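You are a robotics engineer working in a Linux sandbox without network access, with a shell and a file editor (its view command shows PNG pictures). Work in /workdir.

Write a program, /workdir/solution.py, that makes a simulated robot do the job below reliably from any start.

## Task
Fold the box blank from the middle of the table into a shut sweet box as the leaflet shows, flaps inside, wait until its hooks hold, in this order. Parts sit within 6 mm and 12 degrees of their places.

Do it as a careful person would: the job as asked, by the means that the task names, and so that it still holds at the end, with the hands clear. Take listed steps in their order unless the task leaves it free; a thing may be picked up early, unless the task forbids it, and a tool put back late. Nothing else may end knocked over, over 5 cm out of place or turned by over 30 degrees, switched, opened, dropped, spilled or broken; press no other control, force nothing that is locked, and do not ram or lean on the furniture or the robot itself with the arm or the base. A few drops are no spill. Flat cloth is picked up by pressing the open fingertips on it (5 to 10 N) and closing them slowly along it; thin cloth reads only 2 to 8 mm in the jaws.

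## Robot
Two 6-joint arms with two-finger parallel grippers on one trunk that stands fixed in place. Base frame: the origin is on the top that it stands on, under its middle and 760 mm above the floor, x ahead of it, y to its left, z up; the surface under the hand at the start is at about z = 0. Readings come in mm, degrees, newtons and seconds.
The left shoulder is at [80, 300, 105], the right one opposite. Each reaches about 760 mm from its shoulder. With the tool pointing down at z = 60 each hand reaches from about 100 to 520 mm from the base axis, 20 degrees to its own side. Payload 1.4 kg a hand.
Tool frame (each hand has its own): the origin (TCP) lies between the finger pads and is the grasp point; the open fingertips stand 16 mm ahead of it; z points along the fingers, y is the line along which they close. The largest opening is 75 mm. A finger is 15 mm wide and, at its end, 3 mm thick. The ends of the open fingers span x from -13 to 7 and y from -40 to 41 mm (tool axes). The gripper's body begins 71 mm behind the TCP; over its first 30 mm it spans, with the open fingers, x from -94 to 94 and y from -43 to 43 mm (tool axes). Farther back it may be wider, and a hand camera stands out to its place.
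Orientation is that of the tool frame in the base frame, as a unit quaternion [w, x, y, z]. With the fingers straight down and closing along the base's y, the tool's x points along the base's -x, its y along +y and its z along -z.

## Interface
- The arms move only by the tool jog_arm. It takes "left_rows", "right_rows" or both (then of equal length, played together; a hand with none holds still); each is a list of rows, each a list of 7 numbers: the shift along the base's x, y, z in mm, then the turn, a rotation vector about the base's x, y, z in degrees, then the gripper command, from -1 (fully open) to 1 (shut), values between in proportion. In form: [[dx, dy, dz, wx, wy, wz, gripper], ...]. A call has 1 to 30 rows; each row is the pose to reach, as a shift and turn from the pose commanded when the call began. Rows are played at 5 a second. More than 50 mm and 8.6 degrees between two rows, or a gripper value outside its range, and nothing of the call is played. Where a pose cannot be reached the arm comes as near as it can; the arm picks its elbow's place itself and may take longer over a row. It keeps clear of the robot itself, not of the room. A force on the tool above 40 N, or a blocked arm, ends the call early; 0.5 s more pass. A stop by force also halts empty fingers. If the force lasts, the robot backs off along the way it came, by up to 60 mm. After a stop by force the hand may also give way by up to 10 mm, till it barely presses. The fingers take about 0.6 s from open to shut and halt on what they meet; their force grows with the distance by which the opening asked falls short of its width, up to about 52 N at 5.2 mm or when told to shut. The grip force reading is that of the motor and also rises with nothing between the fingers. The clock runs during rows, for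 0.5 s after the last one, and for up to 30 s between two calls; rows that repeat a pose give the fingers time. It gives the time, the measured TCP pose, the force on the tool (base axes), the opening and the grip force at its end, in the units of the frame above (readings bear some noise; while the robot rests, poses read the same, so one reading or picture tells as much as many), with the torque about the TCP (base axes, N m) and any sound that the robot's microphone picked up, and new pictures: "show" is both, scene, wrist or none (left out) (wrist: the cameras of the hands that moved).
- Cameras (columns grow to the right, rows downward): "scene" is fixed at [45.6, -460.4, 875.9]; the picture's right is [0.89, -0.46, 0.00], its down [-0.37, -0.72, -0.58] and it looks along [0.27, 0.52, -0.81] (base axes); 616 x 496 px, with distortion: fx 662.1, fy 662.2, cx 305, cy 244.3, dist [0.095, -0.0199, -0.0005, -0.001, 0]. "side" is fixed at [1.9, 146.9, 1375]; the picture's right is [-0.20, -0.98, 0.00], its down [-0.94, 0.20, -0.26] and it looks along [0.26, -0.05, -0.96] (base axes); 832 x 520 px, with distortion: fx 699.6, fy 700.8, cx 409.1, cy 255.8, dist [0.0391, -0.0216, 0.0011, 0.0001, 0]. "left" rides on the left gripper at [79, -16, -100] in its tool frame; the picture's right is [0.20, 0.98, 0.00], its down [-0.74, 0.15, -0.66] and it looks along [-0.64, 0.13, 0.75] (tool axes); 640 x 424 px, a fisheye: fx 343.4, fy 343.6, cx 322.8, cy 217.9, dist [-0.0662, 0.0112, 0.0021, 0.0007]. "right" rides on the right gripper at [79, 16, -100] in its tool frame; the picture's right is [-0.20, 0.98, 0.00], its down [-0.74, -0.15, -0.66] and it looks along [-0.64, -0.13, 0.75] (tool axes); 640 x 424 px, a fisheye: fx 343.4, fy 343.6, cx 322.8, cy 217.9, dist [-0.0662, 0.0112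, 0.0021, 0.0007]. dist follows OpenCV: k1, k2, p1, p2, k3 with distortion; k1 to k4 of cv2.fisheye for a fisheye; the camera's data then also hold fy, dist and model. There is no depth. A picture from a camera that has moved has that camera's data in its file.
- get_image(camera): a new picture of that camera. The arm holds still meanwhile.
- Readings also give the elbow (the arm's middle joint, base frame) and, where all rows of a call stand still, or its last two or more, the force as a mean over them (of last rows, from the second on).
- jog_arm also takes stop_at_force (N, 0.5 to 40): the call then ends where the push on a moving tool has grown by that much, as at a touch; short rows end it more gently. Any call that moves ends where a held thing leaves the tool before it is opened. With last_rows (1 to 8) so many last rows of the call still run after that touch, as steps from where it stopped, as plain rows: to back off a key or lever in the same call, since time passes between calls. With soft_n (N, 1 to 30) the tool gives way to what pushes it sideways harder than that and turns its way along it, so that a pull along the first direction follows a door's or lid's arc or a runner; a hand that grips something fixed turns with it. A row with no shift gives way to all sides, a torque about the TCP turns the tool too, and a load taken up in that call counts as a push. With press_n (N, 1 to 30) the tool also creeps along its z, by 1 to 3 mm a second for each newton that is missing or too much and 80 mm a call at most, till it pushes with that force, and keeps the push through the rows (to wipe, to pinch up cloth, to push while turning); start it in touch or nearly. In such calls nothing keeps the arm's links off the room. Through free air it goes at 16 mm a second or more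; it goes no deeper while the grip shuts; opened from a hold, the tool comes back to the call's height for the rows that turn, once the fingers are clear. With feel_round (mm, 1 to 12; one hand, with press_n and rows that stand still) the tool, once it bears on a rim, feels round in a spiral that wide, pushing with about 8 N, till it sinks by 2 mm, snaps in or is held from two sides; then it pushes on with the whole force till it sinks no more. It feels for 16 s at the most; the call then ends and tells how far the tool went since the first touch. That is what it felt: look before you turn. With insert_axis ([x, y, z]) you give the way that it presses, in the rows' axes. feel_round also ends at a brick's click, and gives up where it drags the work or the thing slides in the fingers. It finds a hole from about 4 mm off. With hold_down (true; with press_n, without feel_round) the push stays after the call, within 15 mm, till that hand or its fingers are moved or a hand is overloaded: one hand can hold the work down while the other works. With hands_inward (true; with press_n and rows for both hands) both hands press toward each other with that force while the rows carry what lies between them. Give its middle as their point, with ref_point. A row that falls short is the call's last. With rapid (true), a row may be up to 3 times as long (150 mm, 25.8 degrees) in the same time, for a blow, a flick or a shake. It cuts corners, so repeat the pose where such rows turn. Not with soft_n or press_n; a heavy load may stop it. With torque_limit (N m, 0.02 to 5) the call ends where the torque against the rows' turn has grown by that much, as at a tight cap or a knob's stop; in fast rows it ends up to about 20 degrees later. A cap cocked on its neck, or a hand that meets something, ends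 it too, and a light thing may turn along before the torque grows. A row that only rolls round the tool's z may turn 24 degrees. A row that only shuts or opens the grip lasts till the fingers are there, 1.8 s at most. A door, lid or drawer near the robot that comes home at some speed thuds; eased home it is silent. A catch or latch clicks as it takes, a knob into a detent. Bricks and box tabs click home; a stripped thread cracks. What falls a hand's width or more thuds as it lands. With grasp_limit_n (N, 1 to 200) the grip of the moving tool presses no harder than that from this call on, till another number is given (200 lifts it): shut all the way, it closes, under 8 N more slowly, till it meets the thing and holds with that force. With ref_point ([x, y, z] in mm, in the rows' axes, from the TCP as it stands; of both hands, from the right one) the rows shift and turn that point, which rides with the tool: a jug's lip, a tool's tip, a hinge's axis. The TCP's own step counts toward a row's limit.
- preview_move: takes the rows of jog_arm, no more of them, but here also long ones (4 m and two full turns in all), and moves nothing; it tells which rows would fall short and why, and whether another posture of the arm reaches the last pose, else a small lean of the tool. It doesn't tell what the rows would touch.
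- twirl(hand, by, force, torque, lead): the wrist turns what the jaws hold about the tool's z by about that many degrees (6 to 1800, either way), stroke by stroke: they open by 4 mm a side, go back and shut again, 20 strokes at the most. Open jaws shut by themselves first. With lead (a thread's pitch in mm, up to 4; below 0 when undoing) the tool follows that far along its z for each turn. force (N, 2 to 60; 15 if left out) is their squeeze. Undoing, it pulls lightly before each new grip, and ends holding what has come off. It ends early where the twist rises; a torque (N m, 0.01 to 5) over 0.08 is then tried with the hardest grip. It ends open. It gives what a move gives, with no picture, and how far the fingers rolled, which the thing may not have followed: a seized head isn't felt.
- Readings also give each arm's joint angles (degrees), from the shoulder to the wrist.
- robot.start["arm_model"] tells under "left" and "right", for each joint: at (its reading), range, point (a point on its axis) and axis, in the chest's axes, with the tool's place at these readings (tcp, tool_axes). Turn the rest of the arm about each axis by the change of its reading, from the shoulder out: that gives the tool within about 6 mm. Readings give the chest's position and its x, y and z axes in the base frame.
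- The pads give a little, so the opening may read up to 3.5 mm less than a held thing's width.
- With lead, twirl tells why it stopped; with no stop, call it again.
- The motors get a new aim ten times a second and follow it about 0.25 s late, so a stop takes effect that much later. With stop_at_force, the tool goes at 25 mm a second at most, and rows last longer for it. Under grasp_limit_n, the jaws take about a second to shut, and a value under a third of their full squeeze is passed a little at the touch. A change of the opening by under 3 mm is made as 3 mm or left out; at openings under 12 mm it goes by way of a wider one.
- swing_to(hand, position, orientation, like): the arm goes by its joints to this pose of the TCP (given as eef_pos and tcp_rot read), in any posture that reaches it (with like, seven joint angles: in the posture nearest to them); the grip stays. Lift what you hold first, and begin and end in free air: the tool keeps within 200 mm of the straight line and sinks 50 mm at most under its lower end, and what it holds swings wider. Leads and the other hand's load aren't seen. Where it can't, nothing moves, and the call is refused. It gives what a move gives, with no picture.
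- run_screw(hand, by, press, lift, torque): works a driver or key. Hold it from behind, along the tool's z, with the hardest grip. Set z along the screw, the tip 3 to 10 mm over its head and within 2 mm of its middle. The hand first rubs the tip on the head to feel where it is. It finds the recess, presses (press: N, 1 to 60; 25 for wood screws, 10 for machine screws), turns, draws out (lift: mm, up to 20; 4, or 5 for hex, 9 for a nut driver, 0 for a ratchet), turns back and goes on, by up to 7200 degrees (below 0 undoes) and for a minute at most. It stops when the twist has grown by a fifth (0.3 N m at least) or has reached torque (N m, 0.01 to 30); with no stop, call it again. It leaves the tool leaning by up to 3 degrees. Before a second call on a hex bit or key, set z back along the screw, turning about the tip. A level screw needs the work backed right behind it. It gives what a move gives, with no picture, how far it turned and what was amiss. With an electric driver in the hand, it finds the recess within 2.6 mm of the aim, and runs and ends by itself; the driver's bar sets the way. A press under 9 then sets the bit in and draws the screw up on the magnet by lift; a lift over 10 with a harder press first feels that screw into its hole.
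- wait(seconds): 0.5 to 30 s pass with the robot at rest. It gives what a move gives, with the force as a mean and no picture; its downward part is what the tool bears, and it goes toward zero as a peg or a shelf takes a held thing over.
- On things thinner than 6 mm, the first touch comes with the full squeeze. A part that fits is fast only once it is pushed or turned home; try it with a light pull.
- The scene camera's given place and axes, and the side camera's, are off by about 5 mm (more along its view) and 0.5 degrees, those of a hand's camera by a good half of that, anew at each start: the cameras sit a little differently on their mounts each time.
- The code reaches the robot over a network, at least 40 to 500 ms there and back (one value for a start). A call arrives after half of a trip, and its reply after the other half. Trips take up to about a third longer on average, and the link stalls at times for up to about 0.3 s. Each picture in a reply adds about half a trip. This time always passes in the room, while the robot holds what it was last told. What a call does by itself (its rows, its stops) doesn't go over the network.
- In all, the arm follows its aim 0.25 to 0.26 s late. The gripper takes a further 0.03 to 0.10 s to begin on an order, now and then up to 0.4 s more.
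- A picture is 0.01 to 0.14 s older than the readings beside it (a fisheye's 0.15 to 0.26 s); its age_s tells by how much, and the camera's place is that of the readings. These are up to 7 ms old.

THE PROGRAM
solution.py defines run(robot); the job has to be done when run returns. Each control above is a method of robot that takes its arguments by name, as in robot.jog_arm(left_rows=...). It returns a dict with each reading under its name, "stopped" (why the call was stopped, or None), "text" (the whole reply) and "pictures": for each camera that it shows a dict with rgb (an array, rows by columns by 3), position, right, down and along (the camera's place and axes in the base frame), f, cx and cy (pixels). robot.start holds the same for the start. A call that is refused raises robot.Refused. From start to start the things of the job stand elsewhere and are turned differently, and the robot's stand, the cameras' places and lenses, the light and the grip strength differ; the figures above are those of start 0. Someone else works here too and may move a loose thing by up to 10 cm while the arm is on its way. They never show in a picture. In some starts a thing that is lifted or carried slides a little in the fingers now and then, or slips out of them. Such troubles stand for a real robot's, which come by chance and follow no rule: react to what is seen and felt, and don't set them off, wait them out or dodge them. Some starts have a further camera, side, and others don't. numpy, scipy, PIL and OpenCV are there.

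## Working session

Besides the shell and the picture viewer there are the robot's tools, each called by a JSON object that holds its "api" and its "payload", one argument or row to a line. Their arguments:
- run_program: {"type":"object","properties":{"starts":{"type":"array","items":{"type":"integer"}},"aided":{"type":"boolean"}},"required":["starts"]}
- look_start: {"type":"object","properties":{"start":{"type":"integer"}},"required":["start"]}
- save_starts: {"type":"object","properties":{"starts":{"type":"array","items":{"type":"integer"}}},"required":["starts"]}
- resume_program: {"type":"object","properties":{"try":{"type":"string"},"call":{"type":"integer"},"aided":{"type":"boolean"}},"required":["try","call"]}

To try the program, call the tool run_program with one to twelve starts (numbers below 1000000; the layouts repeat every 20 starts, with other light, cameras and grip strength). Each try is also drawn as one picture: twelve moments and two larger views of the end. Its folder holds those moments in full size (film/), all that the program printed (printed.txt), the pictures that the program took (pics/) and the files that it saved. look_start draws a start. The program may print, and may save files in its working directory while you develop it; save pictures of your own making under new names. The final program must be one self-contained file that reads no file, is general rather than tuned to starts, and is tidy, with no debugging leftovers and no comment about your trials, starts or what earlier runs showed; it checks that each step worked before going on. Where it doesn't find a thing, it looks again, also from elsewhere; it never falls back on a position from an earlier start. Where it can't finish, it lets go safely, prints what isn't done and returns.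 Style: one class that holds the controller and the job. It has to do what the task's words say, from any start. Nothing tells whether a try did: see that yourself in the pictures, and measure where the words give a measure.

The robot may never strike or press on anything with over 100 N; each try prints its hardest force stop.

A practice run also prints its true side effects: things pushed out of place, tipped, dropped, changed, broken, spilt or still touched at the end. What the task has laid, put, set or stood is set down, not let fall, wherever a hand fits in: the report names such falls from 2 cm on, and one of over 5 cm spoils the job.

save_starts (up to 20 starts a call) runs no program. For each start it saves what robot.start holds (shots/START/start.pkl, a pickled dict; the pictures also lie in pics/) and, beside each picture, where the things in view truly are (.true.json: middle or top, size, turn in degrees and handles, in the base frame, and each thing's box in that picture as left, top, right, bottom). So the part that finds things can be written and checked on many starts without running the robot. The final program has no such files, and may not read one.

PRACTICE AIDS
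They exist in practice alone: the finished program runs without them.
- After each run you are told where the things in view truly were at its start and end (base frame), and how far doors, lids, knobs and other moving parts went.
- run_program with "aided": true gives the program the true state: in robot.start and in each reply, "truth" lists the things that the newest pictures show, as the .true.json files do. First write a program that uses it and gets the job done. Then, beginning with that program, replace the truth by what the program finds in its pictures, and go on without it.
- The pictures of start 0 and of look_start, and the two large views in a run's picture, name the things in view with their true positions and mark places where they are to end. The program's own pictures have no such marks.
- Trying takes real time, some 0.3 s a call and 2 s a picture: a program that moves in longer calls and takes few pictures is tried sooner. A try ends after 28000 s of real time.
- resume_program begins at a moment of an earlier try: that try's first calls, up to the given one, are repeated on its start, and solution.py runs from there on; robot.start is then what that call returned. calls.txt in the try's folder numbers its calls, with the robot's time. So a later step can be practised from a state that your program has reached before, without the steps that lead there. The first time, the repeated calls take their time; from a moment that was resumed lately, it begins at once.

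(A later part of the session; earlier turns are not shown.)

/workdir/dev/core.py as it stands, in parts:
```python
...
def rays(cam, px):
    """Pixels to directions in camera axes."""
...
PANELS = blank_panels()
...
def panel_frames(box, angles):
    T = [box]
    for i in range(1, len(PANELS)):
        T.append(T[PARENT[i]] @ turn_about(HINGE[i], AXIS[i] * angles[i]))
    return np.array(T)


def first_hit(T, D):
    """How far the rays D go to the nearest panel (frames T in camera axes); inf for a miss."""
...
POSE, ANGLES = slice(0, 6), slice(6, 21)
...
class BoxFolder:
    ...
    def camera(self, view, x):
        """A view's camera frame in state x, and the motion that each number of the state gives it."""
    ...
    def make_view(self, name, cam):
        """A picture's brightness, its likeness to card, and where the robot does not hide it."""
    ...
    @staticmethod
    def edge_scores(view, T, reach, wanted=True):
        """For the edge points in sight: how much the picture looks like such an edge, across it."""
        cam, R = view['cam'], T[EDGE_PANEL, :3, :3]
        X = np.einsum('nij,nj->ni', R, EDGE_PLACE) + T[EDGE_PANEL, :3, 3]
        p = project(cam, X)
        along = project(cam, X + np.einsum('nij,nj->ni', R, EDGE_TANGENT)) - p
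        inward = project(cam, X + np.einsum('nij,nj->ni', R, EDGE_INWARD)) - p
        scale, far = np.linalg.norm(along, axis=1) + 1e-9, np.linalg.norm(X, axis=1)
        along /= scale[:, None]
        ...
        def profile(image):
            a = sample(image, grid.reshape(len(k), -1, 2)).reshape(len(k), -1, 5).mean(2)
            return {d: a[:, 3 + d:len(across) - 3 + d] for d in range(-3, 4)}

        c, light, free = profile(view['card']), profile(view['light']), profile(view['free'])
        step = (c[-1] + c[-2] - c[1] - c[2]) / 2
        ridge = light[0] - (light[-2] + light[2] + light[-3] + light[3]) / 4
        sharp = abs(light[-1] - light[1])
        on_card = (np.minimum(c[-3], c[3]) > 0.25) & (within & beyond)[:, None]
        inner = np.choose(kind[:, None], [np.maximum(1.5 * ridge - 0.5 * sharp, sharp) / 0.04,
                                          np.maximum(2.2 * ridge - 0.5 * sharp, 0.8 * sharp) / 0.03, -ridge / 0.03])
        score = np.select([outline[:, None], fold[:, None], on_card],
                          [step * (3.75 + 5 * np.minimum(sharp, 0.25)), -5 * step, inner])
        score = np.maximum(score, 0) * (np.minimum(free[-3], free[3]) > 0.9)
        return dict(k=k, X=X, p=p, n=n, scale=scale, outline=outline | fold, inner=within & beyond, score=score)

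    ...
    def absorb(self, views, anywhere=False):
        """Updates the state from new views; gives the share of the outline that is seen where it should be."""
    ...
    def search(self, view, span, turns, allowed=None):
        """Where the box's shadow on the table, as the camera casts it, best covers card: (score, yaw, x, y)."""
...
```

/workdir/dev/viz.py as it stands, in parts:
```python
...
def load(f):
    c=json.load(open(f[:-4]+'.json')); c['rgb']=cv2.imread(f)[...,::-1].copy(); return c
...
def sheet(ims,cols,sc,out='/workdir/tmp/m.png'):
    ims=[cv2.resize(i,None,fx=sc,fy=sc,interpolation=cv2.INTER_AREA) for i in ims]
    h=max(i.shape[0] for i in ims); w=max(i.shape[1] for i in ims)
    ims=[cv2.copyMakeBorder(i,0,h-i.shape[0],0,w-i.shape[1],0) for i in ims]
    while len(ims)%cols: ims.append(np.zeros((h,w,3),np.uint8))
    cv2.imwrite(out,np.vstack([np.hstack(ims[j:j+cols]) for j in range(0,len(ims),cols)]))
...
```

{"api": "resume_program", "payload": {
  "try": "034_start12",
  "call": 68,
  "aided": true
}}

```text
start 12: the program ran to its end; ended at 134 s after 15 calls; force stops 0; side effects: none; picture: runs/036_start12/film.png
truly, at the start (base frame, mm): box blank middle [340.0, -60.0, 1.0], turned -81.0 degrees; front wall middle [392.0, 358.0, 20.0], turned to 13.0 degrees (shut 90.0, open 0.0); far front hook tab middle [405.0, 350.0, 12.0], turned to -0.0 degrees (shut 90.0, open 0.0); far front hook tab middle [476.0, 292.0, 26.0], turned to 20.0 degrees (shut 90.0, open 0.0); near lid corner tab middle [393.0, 349.0, 3.0], turned to 0.0 degrees (shut 90.0, open 0.0); near lid corner tab middle [384.0, 345.0, 2.0], turned to 0.0 degrees (shut 90.0, open 0.0); near lid corner tab middle [387.0, 360.0, 4.0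], turned to 0.0 degrees (shut 90.0, open 0.0); near lid corner tab middle [350.0, 342.0, 1.0], turned to 0.0 degrees (shut 90.0, open 0.0); front wall middle [372.0, 412.0, 14.0], turned to -0.0 degrees (shut 90.0, open 0.0); far lid corner tab middle [409.0, 174.0, 14.0], turned to 16.0 degrees (shut 90.0, open 0.0); box blank middle [442.0, 418.0, 16.0], turned -130.0 degrees; far end wall middle [528.0, 346.0, 25.0], turned to 22.0 degrees (shut 90.0, open 0.0); near front hook tab middle [314.0, 428.0, 30.0], turned to 36.0 degrees (shut 90.0, open 0.0); mobile phone middle [361.0, -428.0, 5.0], turned -93.0 degrees; front wall middle [333.0, 431.0, 12.0], turned to -0.1 degrees (shut 90.0, open 0.0); tuck flap middle [321.0, 428.0, 2.0], turned to 0.0 degrees (shut 90.0, open 0.0)
truly, at the end (base frame, mm): box blank middle [282.0, -8.0, 1.0], turned 178.0 degrees; far lid side flap middle [331.0, -114.0, 105.0], turned to 20.3 degrees (shut 90.0, open 0.0); far lid corner tab middle [331.0, -113.0, 169.0], turned to 15.6 degrees (shut 90.0, open 0.0); near end wall middle [284.0, 81.0, 25.0], turned to 89.7 degrees (shut 90.0, open 0.0); near lid side flap middle [335.0, 93.0, 105.0], turned to 29.2 degrees (shut 90.0, open 0.0); near front hook tab middle [221.0, 101.0, 22.0], turned to 16.8 degrees (shut 90.0, open 0.0); near back hook tab middle [321.0, 81.0, 23.0], turned to 88.8 degrees (shut 90.0, open 0.0); near lid corner tab middle [330.0, 90.0, 166.0], turned to 40.9 degrees (shut 90.0, open 0.0); far back hook tab middle [332.0, -118.0, 23.0], turned to 1.6 degrees (shut 90.0, open 0.0); lid middle [341.0, -10.0, 103.0], turned to -5.0 degrees (shut 90.0, open 0.0); front wall middle [213.0, -6.0, 21.0], turned to 53.1 degrees (shut 90.0, open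 0.0); far end wall middle [278.0, -117.0, 15.0], turned to 37.1 degrees (shut 90.0, open 0.0); back wall middle [336.0, -10.0, 26.0], turned to 89.8 degrees (shut 90.0, open 0.0); tuck flap middle [339.0, -10.0, 170.0], turned to 30.1 degrees (shut 90.0, open 0.0); far front hook tab middle [211.0, -114.0, 19.0], turned to 1.1 degrees (shut 90.0, open 0.0); near lid corner tab middle [350.0, 342.0, 1.0], turned to 0.0 degrees (shut 90.0, open 0.0)
truly, parts that move: front wall turns from 90 (shut) to 0 (open) degrees: 13 at the start, 13 to 13 on the way, 13 at the end; far front hook tab turns from 90 (shut) to 0 (open) degrees: -0 at the start, -0 to -0 on the way, -0 at the end; far front hook tab turns from 90 (shut) to 0 (open) degrees: 20 at the start, 20 to 20 on the way, 20 at the end; near lid corner tab turns from 90 (shut) to 0 (open) degrees: 0 at the start, 0 to 0 on the way, 0 at the end; near lid corner tab turns from 90 (shut) to 0 (open) degrees: 0 at the start, 0 to 0 on the way, 0 at the end; near lid corner tab turns from 90 (shut) to 0 (open) degrees: 0 at the start, 0 to 0 on the way, 0 at the end; near lid corner tab turns from 90 (shut) to 0 (open) degrees: 0 at the start, 0 to 0 on the way, 0 at the end; front wall turns from 90 (shut) to 0 (open) degrees: -0 at the start, -0 to -0 on the way, -0 at the end
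#69 t=116 back up 287 -14 1 y-89 t1 sideR=24 bhookR=0 back=91 endR=37 sideL=30 lid=-8 
#70 t=117 pressed 286 -14 1 y-89 t0 endL=90 
#71 t=120 unpinned 283 -10 1 y-91 t0 sideR=22 lid=-6 
#74 t=123 at tab 283 -10 1 y-91 t0  
#75 t=126 pinched 283 -8 1 y-92 t0 bhookL=91 
0.9 57.7 90.2
#76 t=128 open 283 -8 1 y-92 t0 bhookL=89 
#79 t=130 relaxed 282 -8 1 y-92 t0  
#83 t=134 hook 1 282 -8 1 y-92 t0
```

```bash
cd /workdir; grep look runs/036_start12/full.txt | cut -c1-330; python - <<'E'
import sys; sys.path.insert(0,'dev')
from viz import *
sheet([cv2.imread(f) for f in sorted(glob.glob('runs/036_start12/ov/*'))],2,1)
E
```

```text
#73 look ('left',) share 0.59 pose [ -0.3   0.  -91.3 271.4 -11.7   1.4] true [283.0, -10.0, 1.0] front=52(54) back=90(90) lid=-6(-6) tuck=28(31) endR=35(37) fhookR=5(1)? bhookR=3(1)? sideR=21(21)? cornerR=18(16) endL=89(89) fhookL=20(17) bhookL=60(58) sideL=30(30) cornerL=42(41) 2.6s
#78 look ('left',) share 0.62 pose [ -0.2   0.2 -91.4 268.8 -11.    1.1] true [283.0, -8.0, 1.0] front=52(53) back=91(90) lid=-7(-5) tuck=28(30) endR=34(37) fhookR=5(1)? bhookR=3(1)? sideR=19(20) cornerR=18(16) endL=89(90) fhookL=20(17) bhookL=94(89) sideL=30(29) cornerL=42(41) 2.4s
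#83 look ('left', 'right') share 0.64 pose [ -0.1   0.  -91.7 268.5 -11.2   1.2] true [282.0, -8.0, 1.0] front=52(53) back=90(90) lid=-6(-5) tuck=28(30) endR=34(37) fhookR=5(1)? bhookR=2(2) sideR=20(20) cornerR=18(16) endL=89(90) fhookL=20(17) bhookL=94(89) sideL=30(29) cornerL=42(41) 2.0s
```

View /workdir/tmp/m.png

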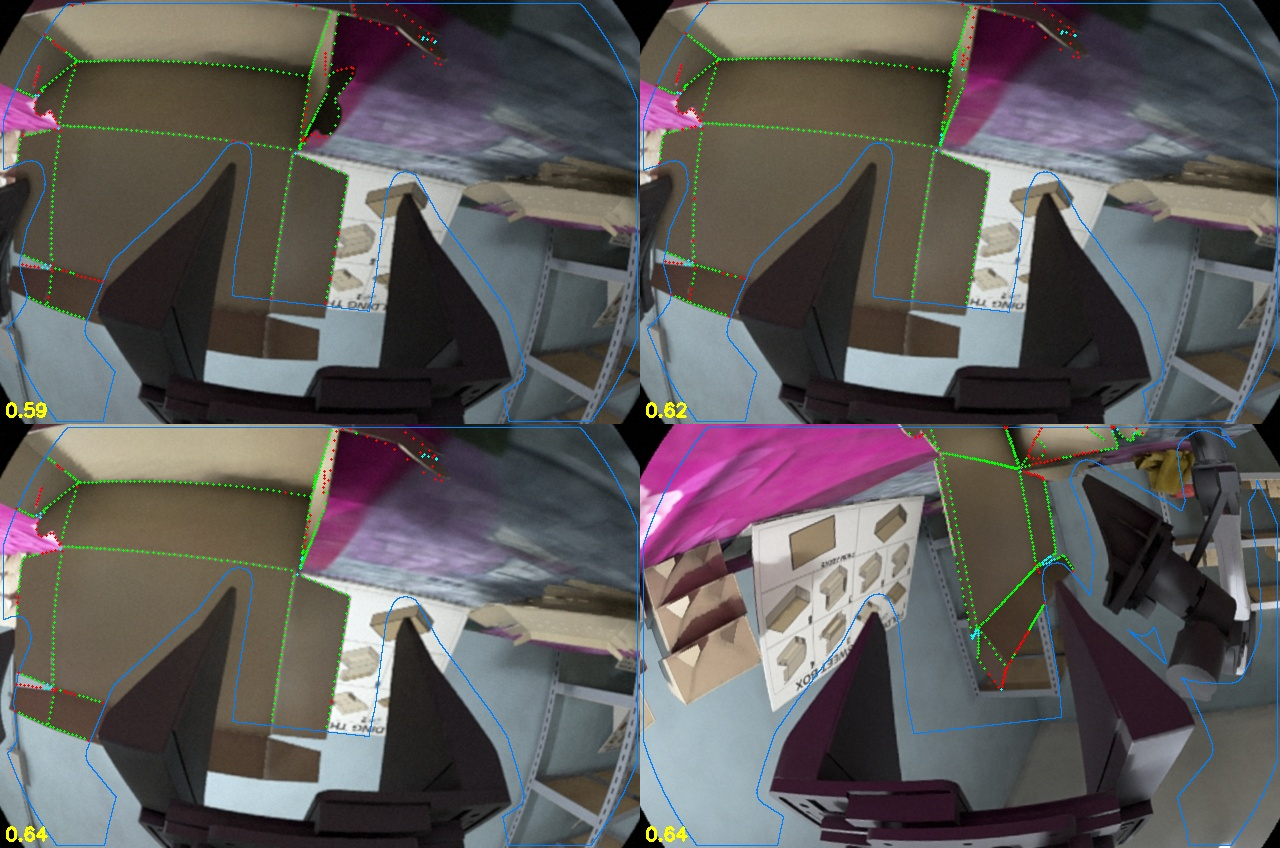

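```bash
cd /workdir
for s in 1 7; do grep -o "^#[0-9]* look.*share [0-9.]*" runs/034_start$s/full.txt | sed "s/look//; s/share//; s/[(',)]//g; s/left/l/; s/right/r/" | tr -s ' ' | tr '\n' ';'; echo; done; grep -h "look" runs/034_start7/full.txt | tail -7 | cut -c1-340
```

```text
#4 l r 0.83;#8 l r 0.84;#12 r 0.87;#20 r 0.81;#24 r 0.87;#32 r 0.91;#36 l r 0.87;#40 l r 0.87;#44 l r 0.85;#52 r 0.79;#60 r 0.92;#75 l 0.58;#82 l 0.57;#86 l r 0.57;#90 r 0.62;#95 l 0.50;#102 l 0.64;#107 l 0.49;#112 r 0.34;#120 r 0.56;#123 r 0.61;#130 r 0.67;#135 l r 0.66;
#4 l r 0.83;#8 l r 0.83;#12 r 0.87;#20 r 0.83;#24 r 0.87;#32 r 0.89;#36 l r 0.84;#40 l r 0.84;#44 l r 0.86;#52 r 0.83;#60 r 0.92;#75 l 0.29;#82 l 0.65;#86 l r 0.61;#90 r 0.66;#95 l 0.50;#102 l 0.64;#107 l 0.47;#112 r 0.36;#120 r 0.50;#123 r 0.65;#130 r 0.73;#135 l r 0.70;#144 l r 0.71;#148 r 0.72;#156 l r 0.59;#160 l r 0.59;#167 l r 0.33;
#130 look ('right',) share 0.73 pose [ -0.6   0.  -87.5 280.4 -22.4   1.6] true [272.0, -21.0, 1.0] front=90(91) back=90(90) lid=-4(-4) tuck=29(27) endR=92(90) fhookR=88(89) bhookR=88(89) sideR=25(24) cornerR=16(15) endL=89(90) fhookL=89(89) bhookL=89(89) sideL=29(27) cornerL=42(40) 2.7s
#135 look ('left', 'right') share 0.70 pose [ -0.6  -0.  -87.2 280.6 -21.9   1.6] true [272.0, -21.0, 1.0] front=90(90) back=90(90) lid=-4(-4) tuck=29(27) endR=91(90) fhookR=91(89) bhookR=89(89) sideR=25(24) cornerR=16(15) endL=89(90) fhookL=89(89) bhookL=89(89) sideL=29(27) cornerL=42(40) 3.9s
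#144 look ('left', 'right') share 0.71 pose [ -0.1  -0.  -86.4 282.1 -22.2   1.2] true [275.0, -22.0, 1.0] front=90(90) back=90(90) lid=-3(-3) tuck=28(27) endR=91(90) fhookR=91(89) bhookR=89(89) sideR=25(24) cornerR=58(59) endL=90(90) fhookL=89(89) bhookL=89(89) sideL=29(27) cornerL=58(58) 2.7s
#148 look ('right',) share 0.72 pose [ -0.1  -0.  -86.2 282.7 -22.6   1.2] true [275.0, -22.0, 1.0] front=90(90) back=90(90) lid=-3(-3) tuck=27(27) endR=91(90) fhookR=91(89) bhookR=89(89) sideR=25(24) cornerR=59(59) endL=90(90) fhookL=89(89) bhookL=89(89) sideL=29(27) cornerL=58(58) 1.7s
#156 look ('left', 'right') share 0.59 pose [ -0.1  -0.1 -86.1 282.9 -22.1   1.2] true [275.0, -21.0, 1.0] front=90(90) back=90(90) lid=-3(-2) tuck=43(45) endR=91(90) fhookR=91(89) bhookR=89(89) sideR=25(24) cornerR=59(59) endL=90(90) fhookL=89(89) bhookL=89(89) sideL=23(22) cornerL=56(57) 2.4s
#160 look ('left', 'right') share 0.59 pose [ -0.1  -0.1 -86.1 283.4 -21.6   1.3] true [275.0, -21.0, 1.0] front=90(90) back=90(90) lid=-2(-2) tuck=43(45) endR=91(90) fhookR=91(89) bhookR=89(89) sideR=25(24) cornerR=61(59) endL=90(90) fhookL=89(89) bhookL=89(89) sideL=23(22) cornerL=56(57) 2.8s
#167 look ('left', 'right') share 0.33 pose [ -0.    0.2 -85.8 282.7 -21.1   1.2] true [275.0, -21.0, 1.0] front=90(90) back=90(90) lid=46(47) tuck=45(43) endR=91(90) fhookR=91(89) bhookR=89(89) sideR=88(88) cornerR=88(88) endL=90(90) fhookL=89(89) bhookL=89(89) sideL=88(88) cornerL=88(88) 2.2s
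```

```bash
cd /workdir; ls runs/034_start7/pics | tail -8; ls runs/034_start7/ov | tr '\n' ' '; python - <<'E'
import sys; sys.path.insert(0,'dev')
from viz import *
sheet([cv2.imread(f'runs/034_start7/ov/{f}.jpg') for f in ('075_left','112_right','167_left','167_right')],2,1)
E
```

```text
190_left.json
190_left.png
191_right.json
191_right.png
198_left.json
198_left.png
199_right.json
199_right.png
004_left.jpg 004_right.jpg 008_left.jpg 008_right.jpg 012_right.jpg 020_right.jpg 024_right.jpg 032_right.jpg 036_left.jpg 036_right.jpg 040_left.jpg 040_right.jpg 044_left.jpg 044_right.jpg 052_right.jpg 060_right.jpg 075_left.jpg 082_left.jpg 086_left.jpg 086_right.jpg 090_right.jpg 095_left.jpg 102_left.jpg 107_left.jpg 112_right.jpg 120_right.jpg 123_right.jpg 130_right.jpg 135_left.jpg 135_right.jpg 144_left.jpg 144_right.jpg 148_right.jpg 156_left.jpg 156_right.jpg 160_left.jpg 160_right.jpg 167_left.jpg 167_right.jpg 
```

View /workdir/tmp/m.png

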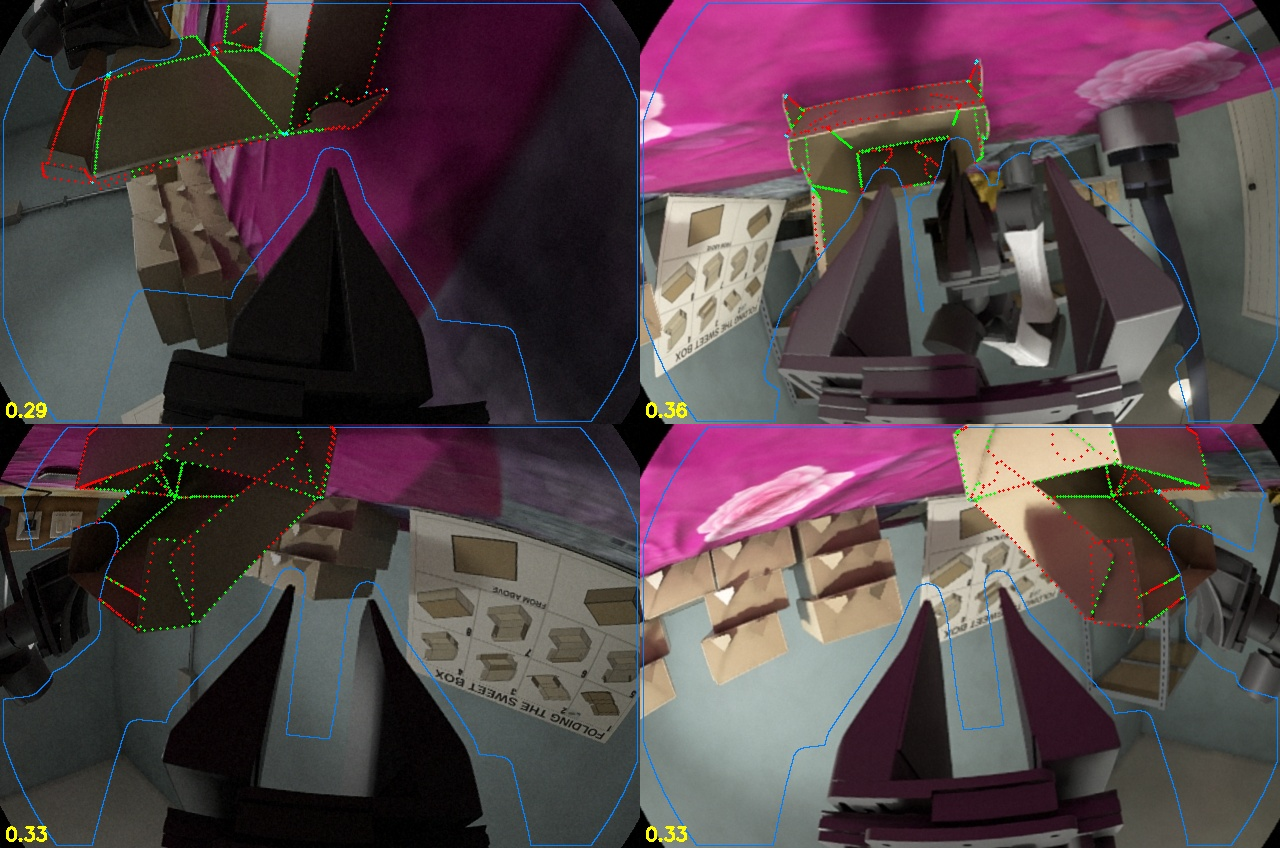

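```bash
cd /workdir; cat > dev/replay.py <<'E'
"""offline replay of the looks of a run"""
import re,os
from harness import *
def looks(run):
    """yields (n, cams, picture dicts, state before, state after, log line)"""
    d=f'/workdir/runs/{run}'; pics=[f for f in sorted(glob.glob(d+'/pics/*.png')) if not os.path.basename(f).startswith('000') and re.search('left|right',f)]
    for l in open(d+'/full.txt'):
        m=re.match(r'#(\d+) look \((.*?)\) share',l)
        if not m: continue
        n=int(m.group(1)); cams=re.findall(r'\w+',m.group(2)); fs,pics=pics[:len(cams)],pics[len(cams):]
        assert all(c in f for c,f in zip(cams,fs)),(cams,fs)
        yield n,cams,fs,f'{d}/st/{n-1}.pkl',f'{d}/st/{n}.pkl',l
def revive(cls,f):
    j=cls.__new__(cls); j.__dict__.update(pickle.load(open(f,'rb'))); j.views=[]; return j
E
cat > tmp/col.py <<'E'
import sys; sys.path.insert(0,'dev')
from replay import *
ims=[]; data={}
for run,last in (('034_start1',999),('034_start7',999),('034_start4',76),('034_start12',76)):
    C=[];B=[]
    for n,cams,fs,a,b,l in looks(run):
        if n>last or n<36: continue
        j=revive(BoxFolder,b)
        for c,f in zip(cams,fs):
            v=j.make_view(c,load(f)); T=inv(j.camera(v,j.x)[0])@panel_frames(j.box,j.x[ANGLES])
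            px=np.dstack(np.meshgrid(np.arange(0,640,3.),np.arange(0,424,3.)))
            m=np.isfinite(first_hit(T,rays(v['cam'],px.reshape(-1,2)))).reshape(px.shape[:2]).astype(np.uint8)
            L=np.log(cv2.GaussianBlur(v['cam']['rgb'].astype(np.float32),(0,0),1.1)+10)[::3,::3]; fr=v['free'][::3,::3]>0
            k=lambda r:np.ones((r,r),np.uint8)
            C.append(L[(cv2.erode(m,k(5))>0)&fr]); B.append(L[(cv2.dilate(m,k(13))>cv2.dilate(m,k(5)))&fr])
    C,B=np.vstack(C),np.vstack(B); data[run]=C,B
    H=lambda X:np.log1p(np.histogram2d(-(X[:,1]-X[:,2]),X[:,0]-X[:,1],bins=(200,220),range=((-.6,1.4),(-.4,1.8)))[0]*3e5/len(X))
    im=np.clip(255-np.dstack([H(C)+H(B)*0,H(C)*.5+H(B)*.8,H(B)])*38,0,255).astype(np.uint8); im=cv2.resize(im,None,fx=2,fy=2)
    for a in np.arange(-.4,1.8,.2): cv2.line(im,(int((a+.4)*200+.5),0),(int((a+.4)*200+.5),400),(0,0,0) if abs(a)<.01 else (200,200,200))
    for b in np.arange(-.6,1.4,.2): cv2.line(im,(0,int((b+.6)*200+.5)),(440,int((b+.6)*200+.5)),(0,0,0) if abs(b)<.01 else (200,200,200))
    cv2.putText(im,run,(200,20),0,.6,(0,0,0)); ims.append(im)
pickle.dump(data,open('tmp/col.pkl','wb')); sheet(ims,2,1)
E
python tmp/col.py
```

```text
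(no output)
```

View /workdir/tmp/m.png

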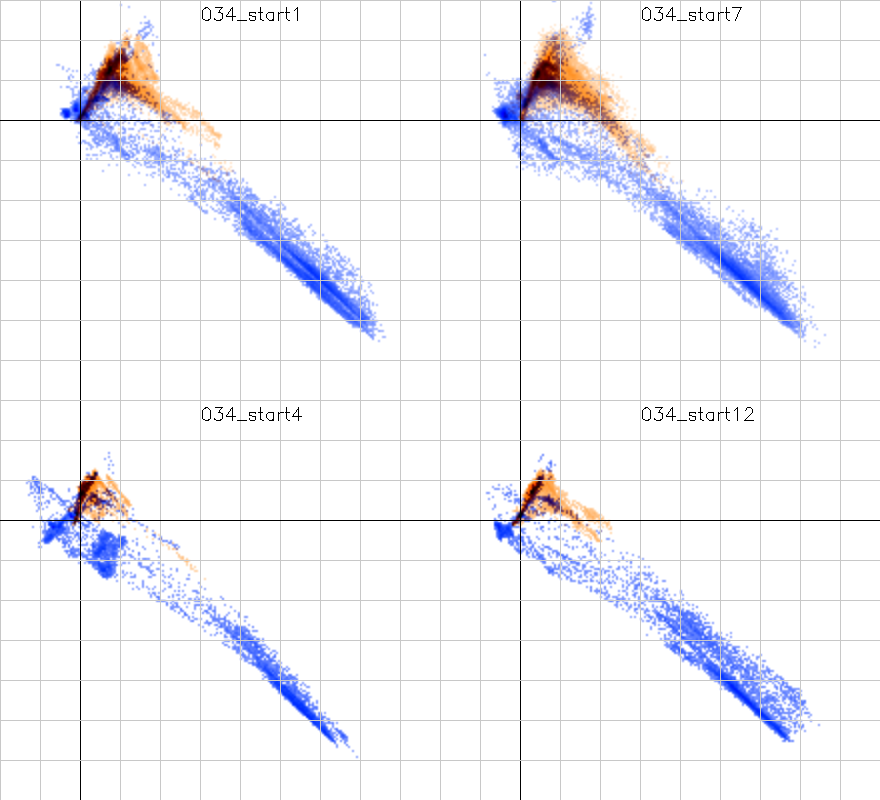

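```bash
cd /workdir; cat > tmp/ev.py <<'E'
import sys,inspect,textwrap; sys.path.insert(0,'dev')
from replay import *
import core
cv2.setNumThreads(1)
def variant(k,lo,hi,mode):
    class V(BoxFolder):
        def make_view(s,name,cam):
            v=super().make_view(name,cam); rgb=cam['rgb'].astype(np.float32)
            if k is not None:
                r,g,b=cv2.split(np.log(cv2.GaussianBlur(rgb,(0,0),1.1)+10)); v['card']=np.clip((g-b+k*(r-g))/hi,lo,1)
            v['rgb']=cv2.GaussianBlur(rgb,(0,0),.8)
            return v
    src=textwrap.dedent(inspect.getsource(BoxFolder.edge_scores))
    if mode:
        src=src.replace("    on_card =","""    col=[profile(np.ascontiguousarray(view['rgb'][...,i])) for i in range(3)]
    jump=np.sqrt(sum((p[-1]-p[1])**2 for p in col)); wide=sum(p[-3]+p[3] for p in col)/6+15
    jump=jump/np.maximum(cv2.dilate(jump,np.ones((1,5))),0.08*wide)
    step=np.minimum((c[-2]+c[-3]-c[2]-c[3])/2,%f)
    on_card =""" % mode).replace("step * (3.75 + 5 * np.minimum(sharp, 0.25)), -5 * step","5*step*jump, -5*step*jump")
    ns=dict(vars(core)); exec(src,ns); V.edge_scores=ns['edge_scores']; return V
def test(V):
    E=[];S=[];late=[];lost=[]
    for run,last in (('034_start1',999),('034_start7',999),('034_start4',76),('034_start12',76)):
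        j=None
        for n,cams,fs,a,b,l in looks(run):
            if n in (4,8):
                st=revive(V,a)
                if j is None: j=st
                j.now=st.now; q=j.absorb([j.make_view(c,load(f)) for c,f in zip(cams,fs)],n==4)
                if n==8: E.append((j.x[ANGLES]-A0)[1:]); S.append(q)
            elif n in(75,82,95,112,120,156,167,86,102):
                k=revive(V,a); q=k.absorb([k.make_view(c,load(f)) for c,f in zip(cams,fs)]); (late if n<=last else lost).append(q)
    E=np.array(E); return f'mean err {np.median(E,0)} mad {np.median(abs(E)):.2f} max {abs(E).max():.0f} share {np.mean(S):.2f} late {np.mean(late):.2f} min {np.sort(late)[:3]*100} lost {np.sort(lost)[-5:]*100}'
if __name__=='__main__':
    for a in eval(sys.argv[1]): print(a,test(variant(*a)),flush=True)
E
export OMP_NUM_THREADS=1; (python tmp/ev.py "[(None,0,0,0),(.55,0,.28,0)]" > tmp/e1 2>&1 &  python tmp/ev.py "[(.55,-.5,.28,0),(.55,-.5,.28,.7)]" > tmp/e2 2>&1; wait); cat tmp/e1 tmp/e2; python -c "
import sys; sys.path.insert(0,'dev')
from core import *
print(list(PANELS)[1:])"
```

```text
(None, 0, 0, 0) mean err [ 1.3  0.3 -0.5 -4.8 -3.7  4.7 -4.3 -5.4  1.9  0.1  1.  -1.5 -1.7  0.4] mad 1.78 max 23 share 0.82 late 0.51 min [29.  33.1 33.6] lost [ 6.7  6.9  7.4 14.6 46.9]
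(0.55, 0, 0.28, 0) mean err [ 0.3  0.4 -0.6 -4.7 -0.6  1.6  0.5 -1.   3.5 -1.1  0.2 -3.4 -4.1  0.9] mad 1.46 max 7 share 0.85 late 0.68 min [50.6 55.6 57.1] lost [ 6.4  6.6  6.7 16.9 62.7]
(0.55, -0.5, 0.28, 0) mean err [-1.1  0.5 -0.5 -5.2  1.   1.6  2.6 -1.1  3.9 -1.9 -0.2 -4.1 -4.4  1.3] mad 1.67 max 8 share 0.86 late 0.69 min [52.  55.4 55.6] lost [ 9.4 10.3 14.4 20.4 73.1]
(0.55, -0.5, 0.28, 0.7) mean err [ 1.   0.3 -0.4 -2.   0.4  0.7  0.6 -0.8  1.1 -1.  -1.5 -2.2 -2.3 -0.3] mad 0.89 max 7 share 0.91 late 0.71 min [44.1 57.6 59.3] lost [12.5 14.1 16.5 24.5 73.1]
['front', 'back', 'lid', 'tuck', 'endR', 'fhookR', 'bhookR', 'sideR', 'cornerR', 'endL', 'fhookL', 'bhookL', 'sideL', 'cornerL']
```

```bash
cd /workdir; export OMP_NUM_THREADS=1; (python tmp/ev.py "[(.55,0,.28,.7),(.55,-.25,.25,.6)]" > tmp/e1 2>&1 &  python tmp/ev.py "[(.45,-.5,.28,.7),(.55,-.5,.2,.5)]" > tmp/e2 2>&1; wait); cat tmp/e1 tmp/e2
```

```text
(0.55, 0, 0.28, 0.7) mean err [ 1.2  0.3 -0.3 -1.9  0.3  0.3  0.3 -1.   0.8 -0.8  0.5 -2.1 -2.3 -0.4] mad 0.94 max 4 share 0.90 late 0.70 min [46.9 60.  62.2] lost [ 7.3  8.2  9.4 17.9 66.5]
(0.55, -0.25, 0.25, 0.6) mean err [ 1.   0.1 -0.3 -2.5  0.4  0.6  0.5 -0.7  1.1 -1.   0.1 -2.1 -2.1 -0.3] mad 0.88 max 7 share 0.90 late 0.69 min [32.8 58.4 59.9] lost [10.2 11.  13.2 21.6 70.6]
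(0.45, -0.5, 0.28, 0.7) mean err [ 1.   0.2 -0.3 -1.9  0.3  1.3  0.3 -0.8  1.  -0.9 -1.4 -2.  -2.  -0.2] mad 0.83 max 4 share 0.91 late 0.71 min [47.  58.1 64.2] lost [11.  12.5 12.5 21.3 69.4]
(0.55, -0.5, 0.2, 0.5) mean err [-0.1  0.1 -0.3 -2.1  0.4  1.2  0.4 -0.8  0.8 -0.9  0.1 -2.  -1.9 -0.3] mad 0.89 max 10 share 0.91 late 0.70 min [40.6 58.1 61.1] lost [11.8 15.9 19.4 24.4 71.2]
```

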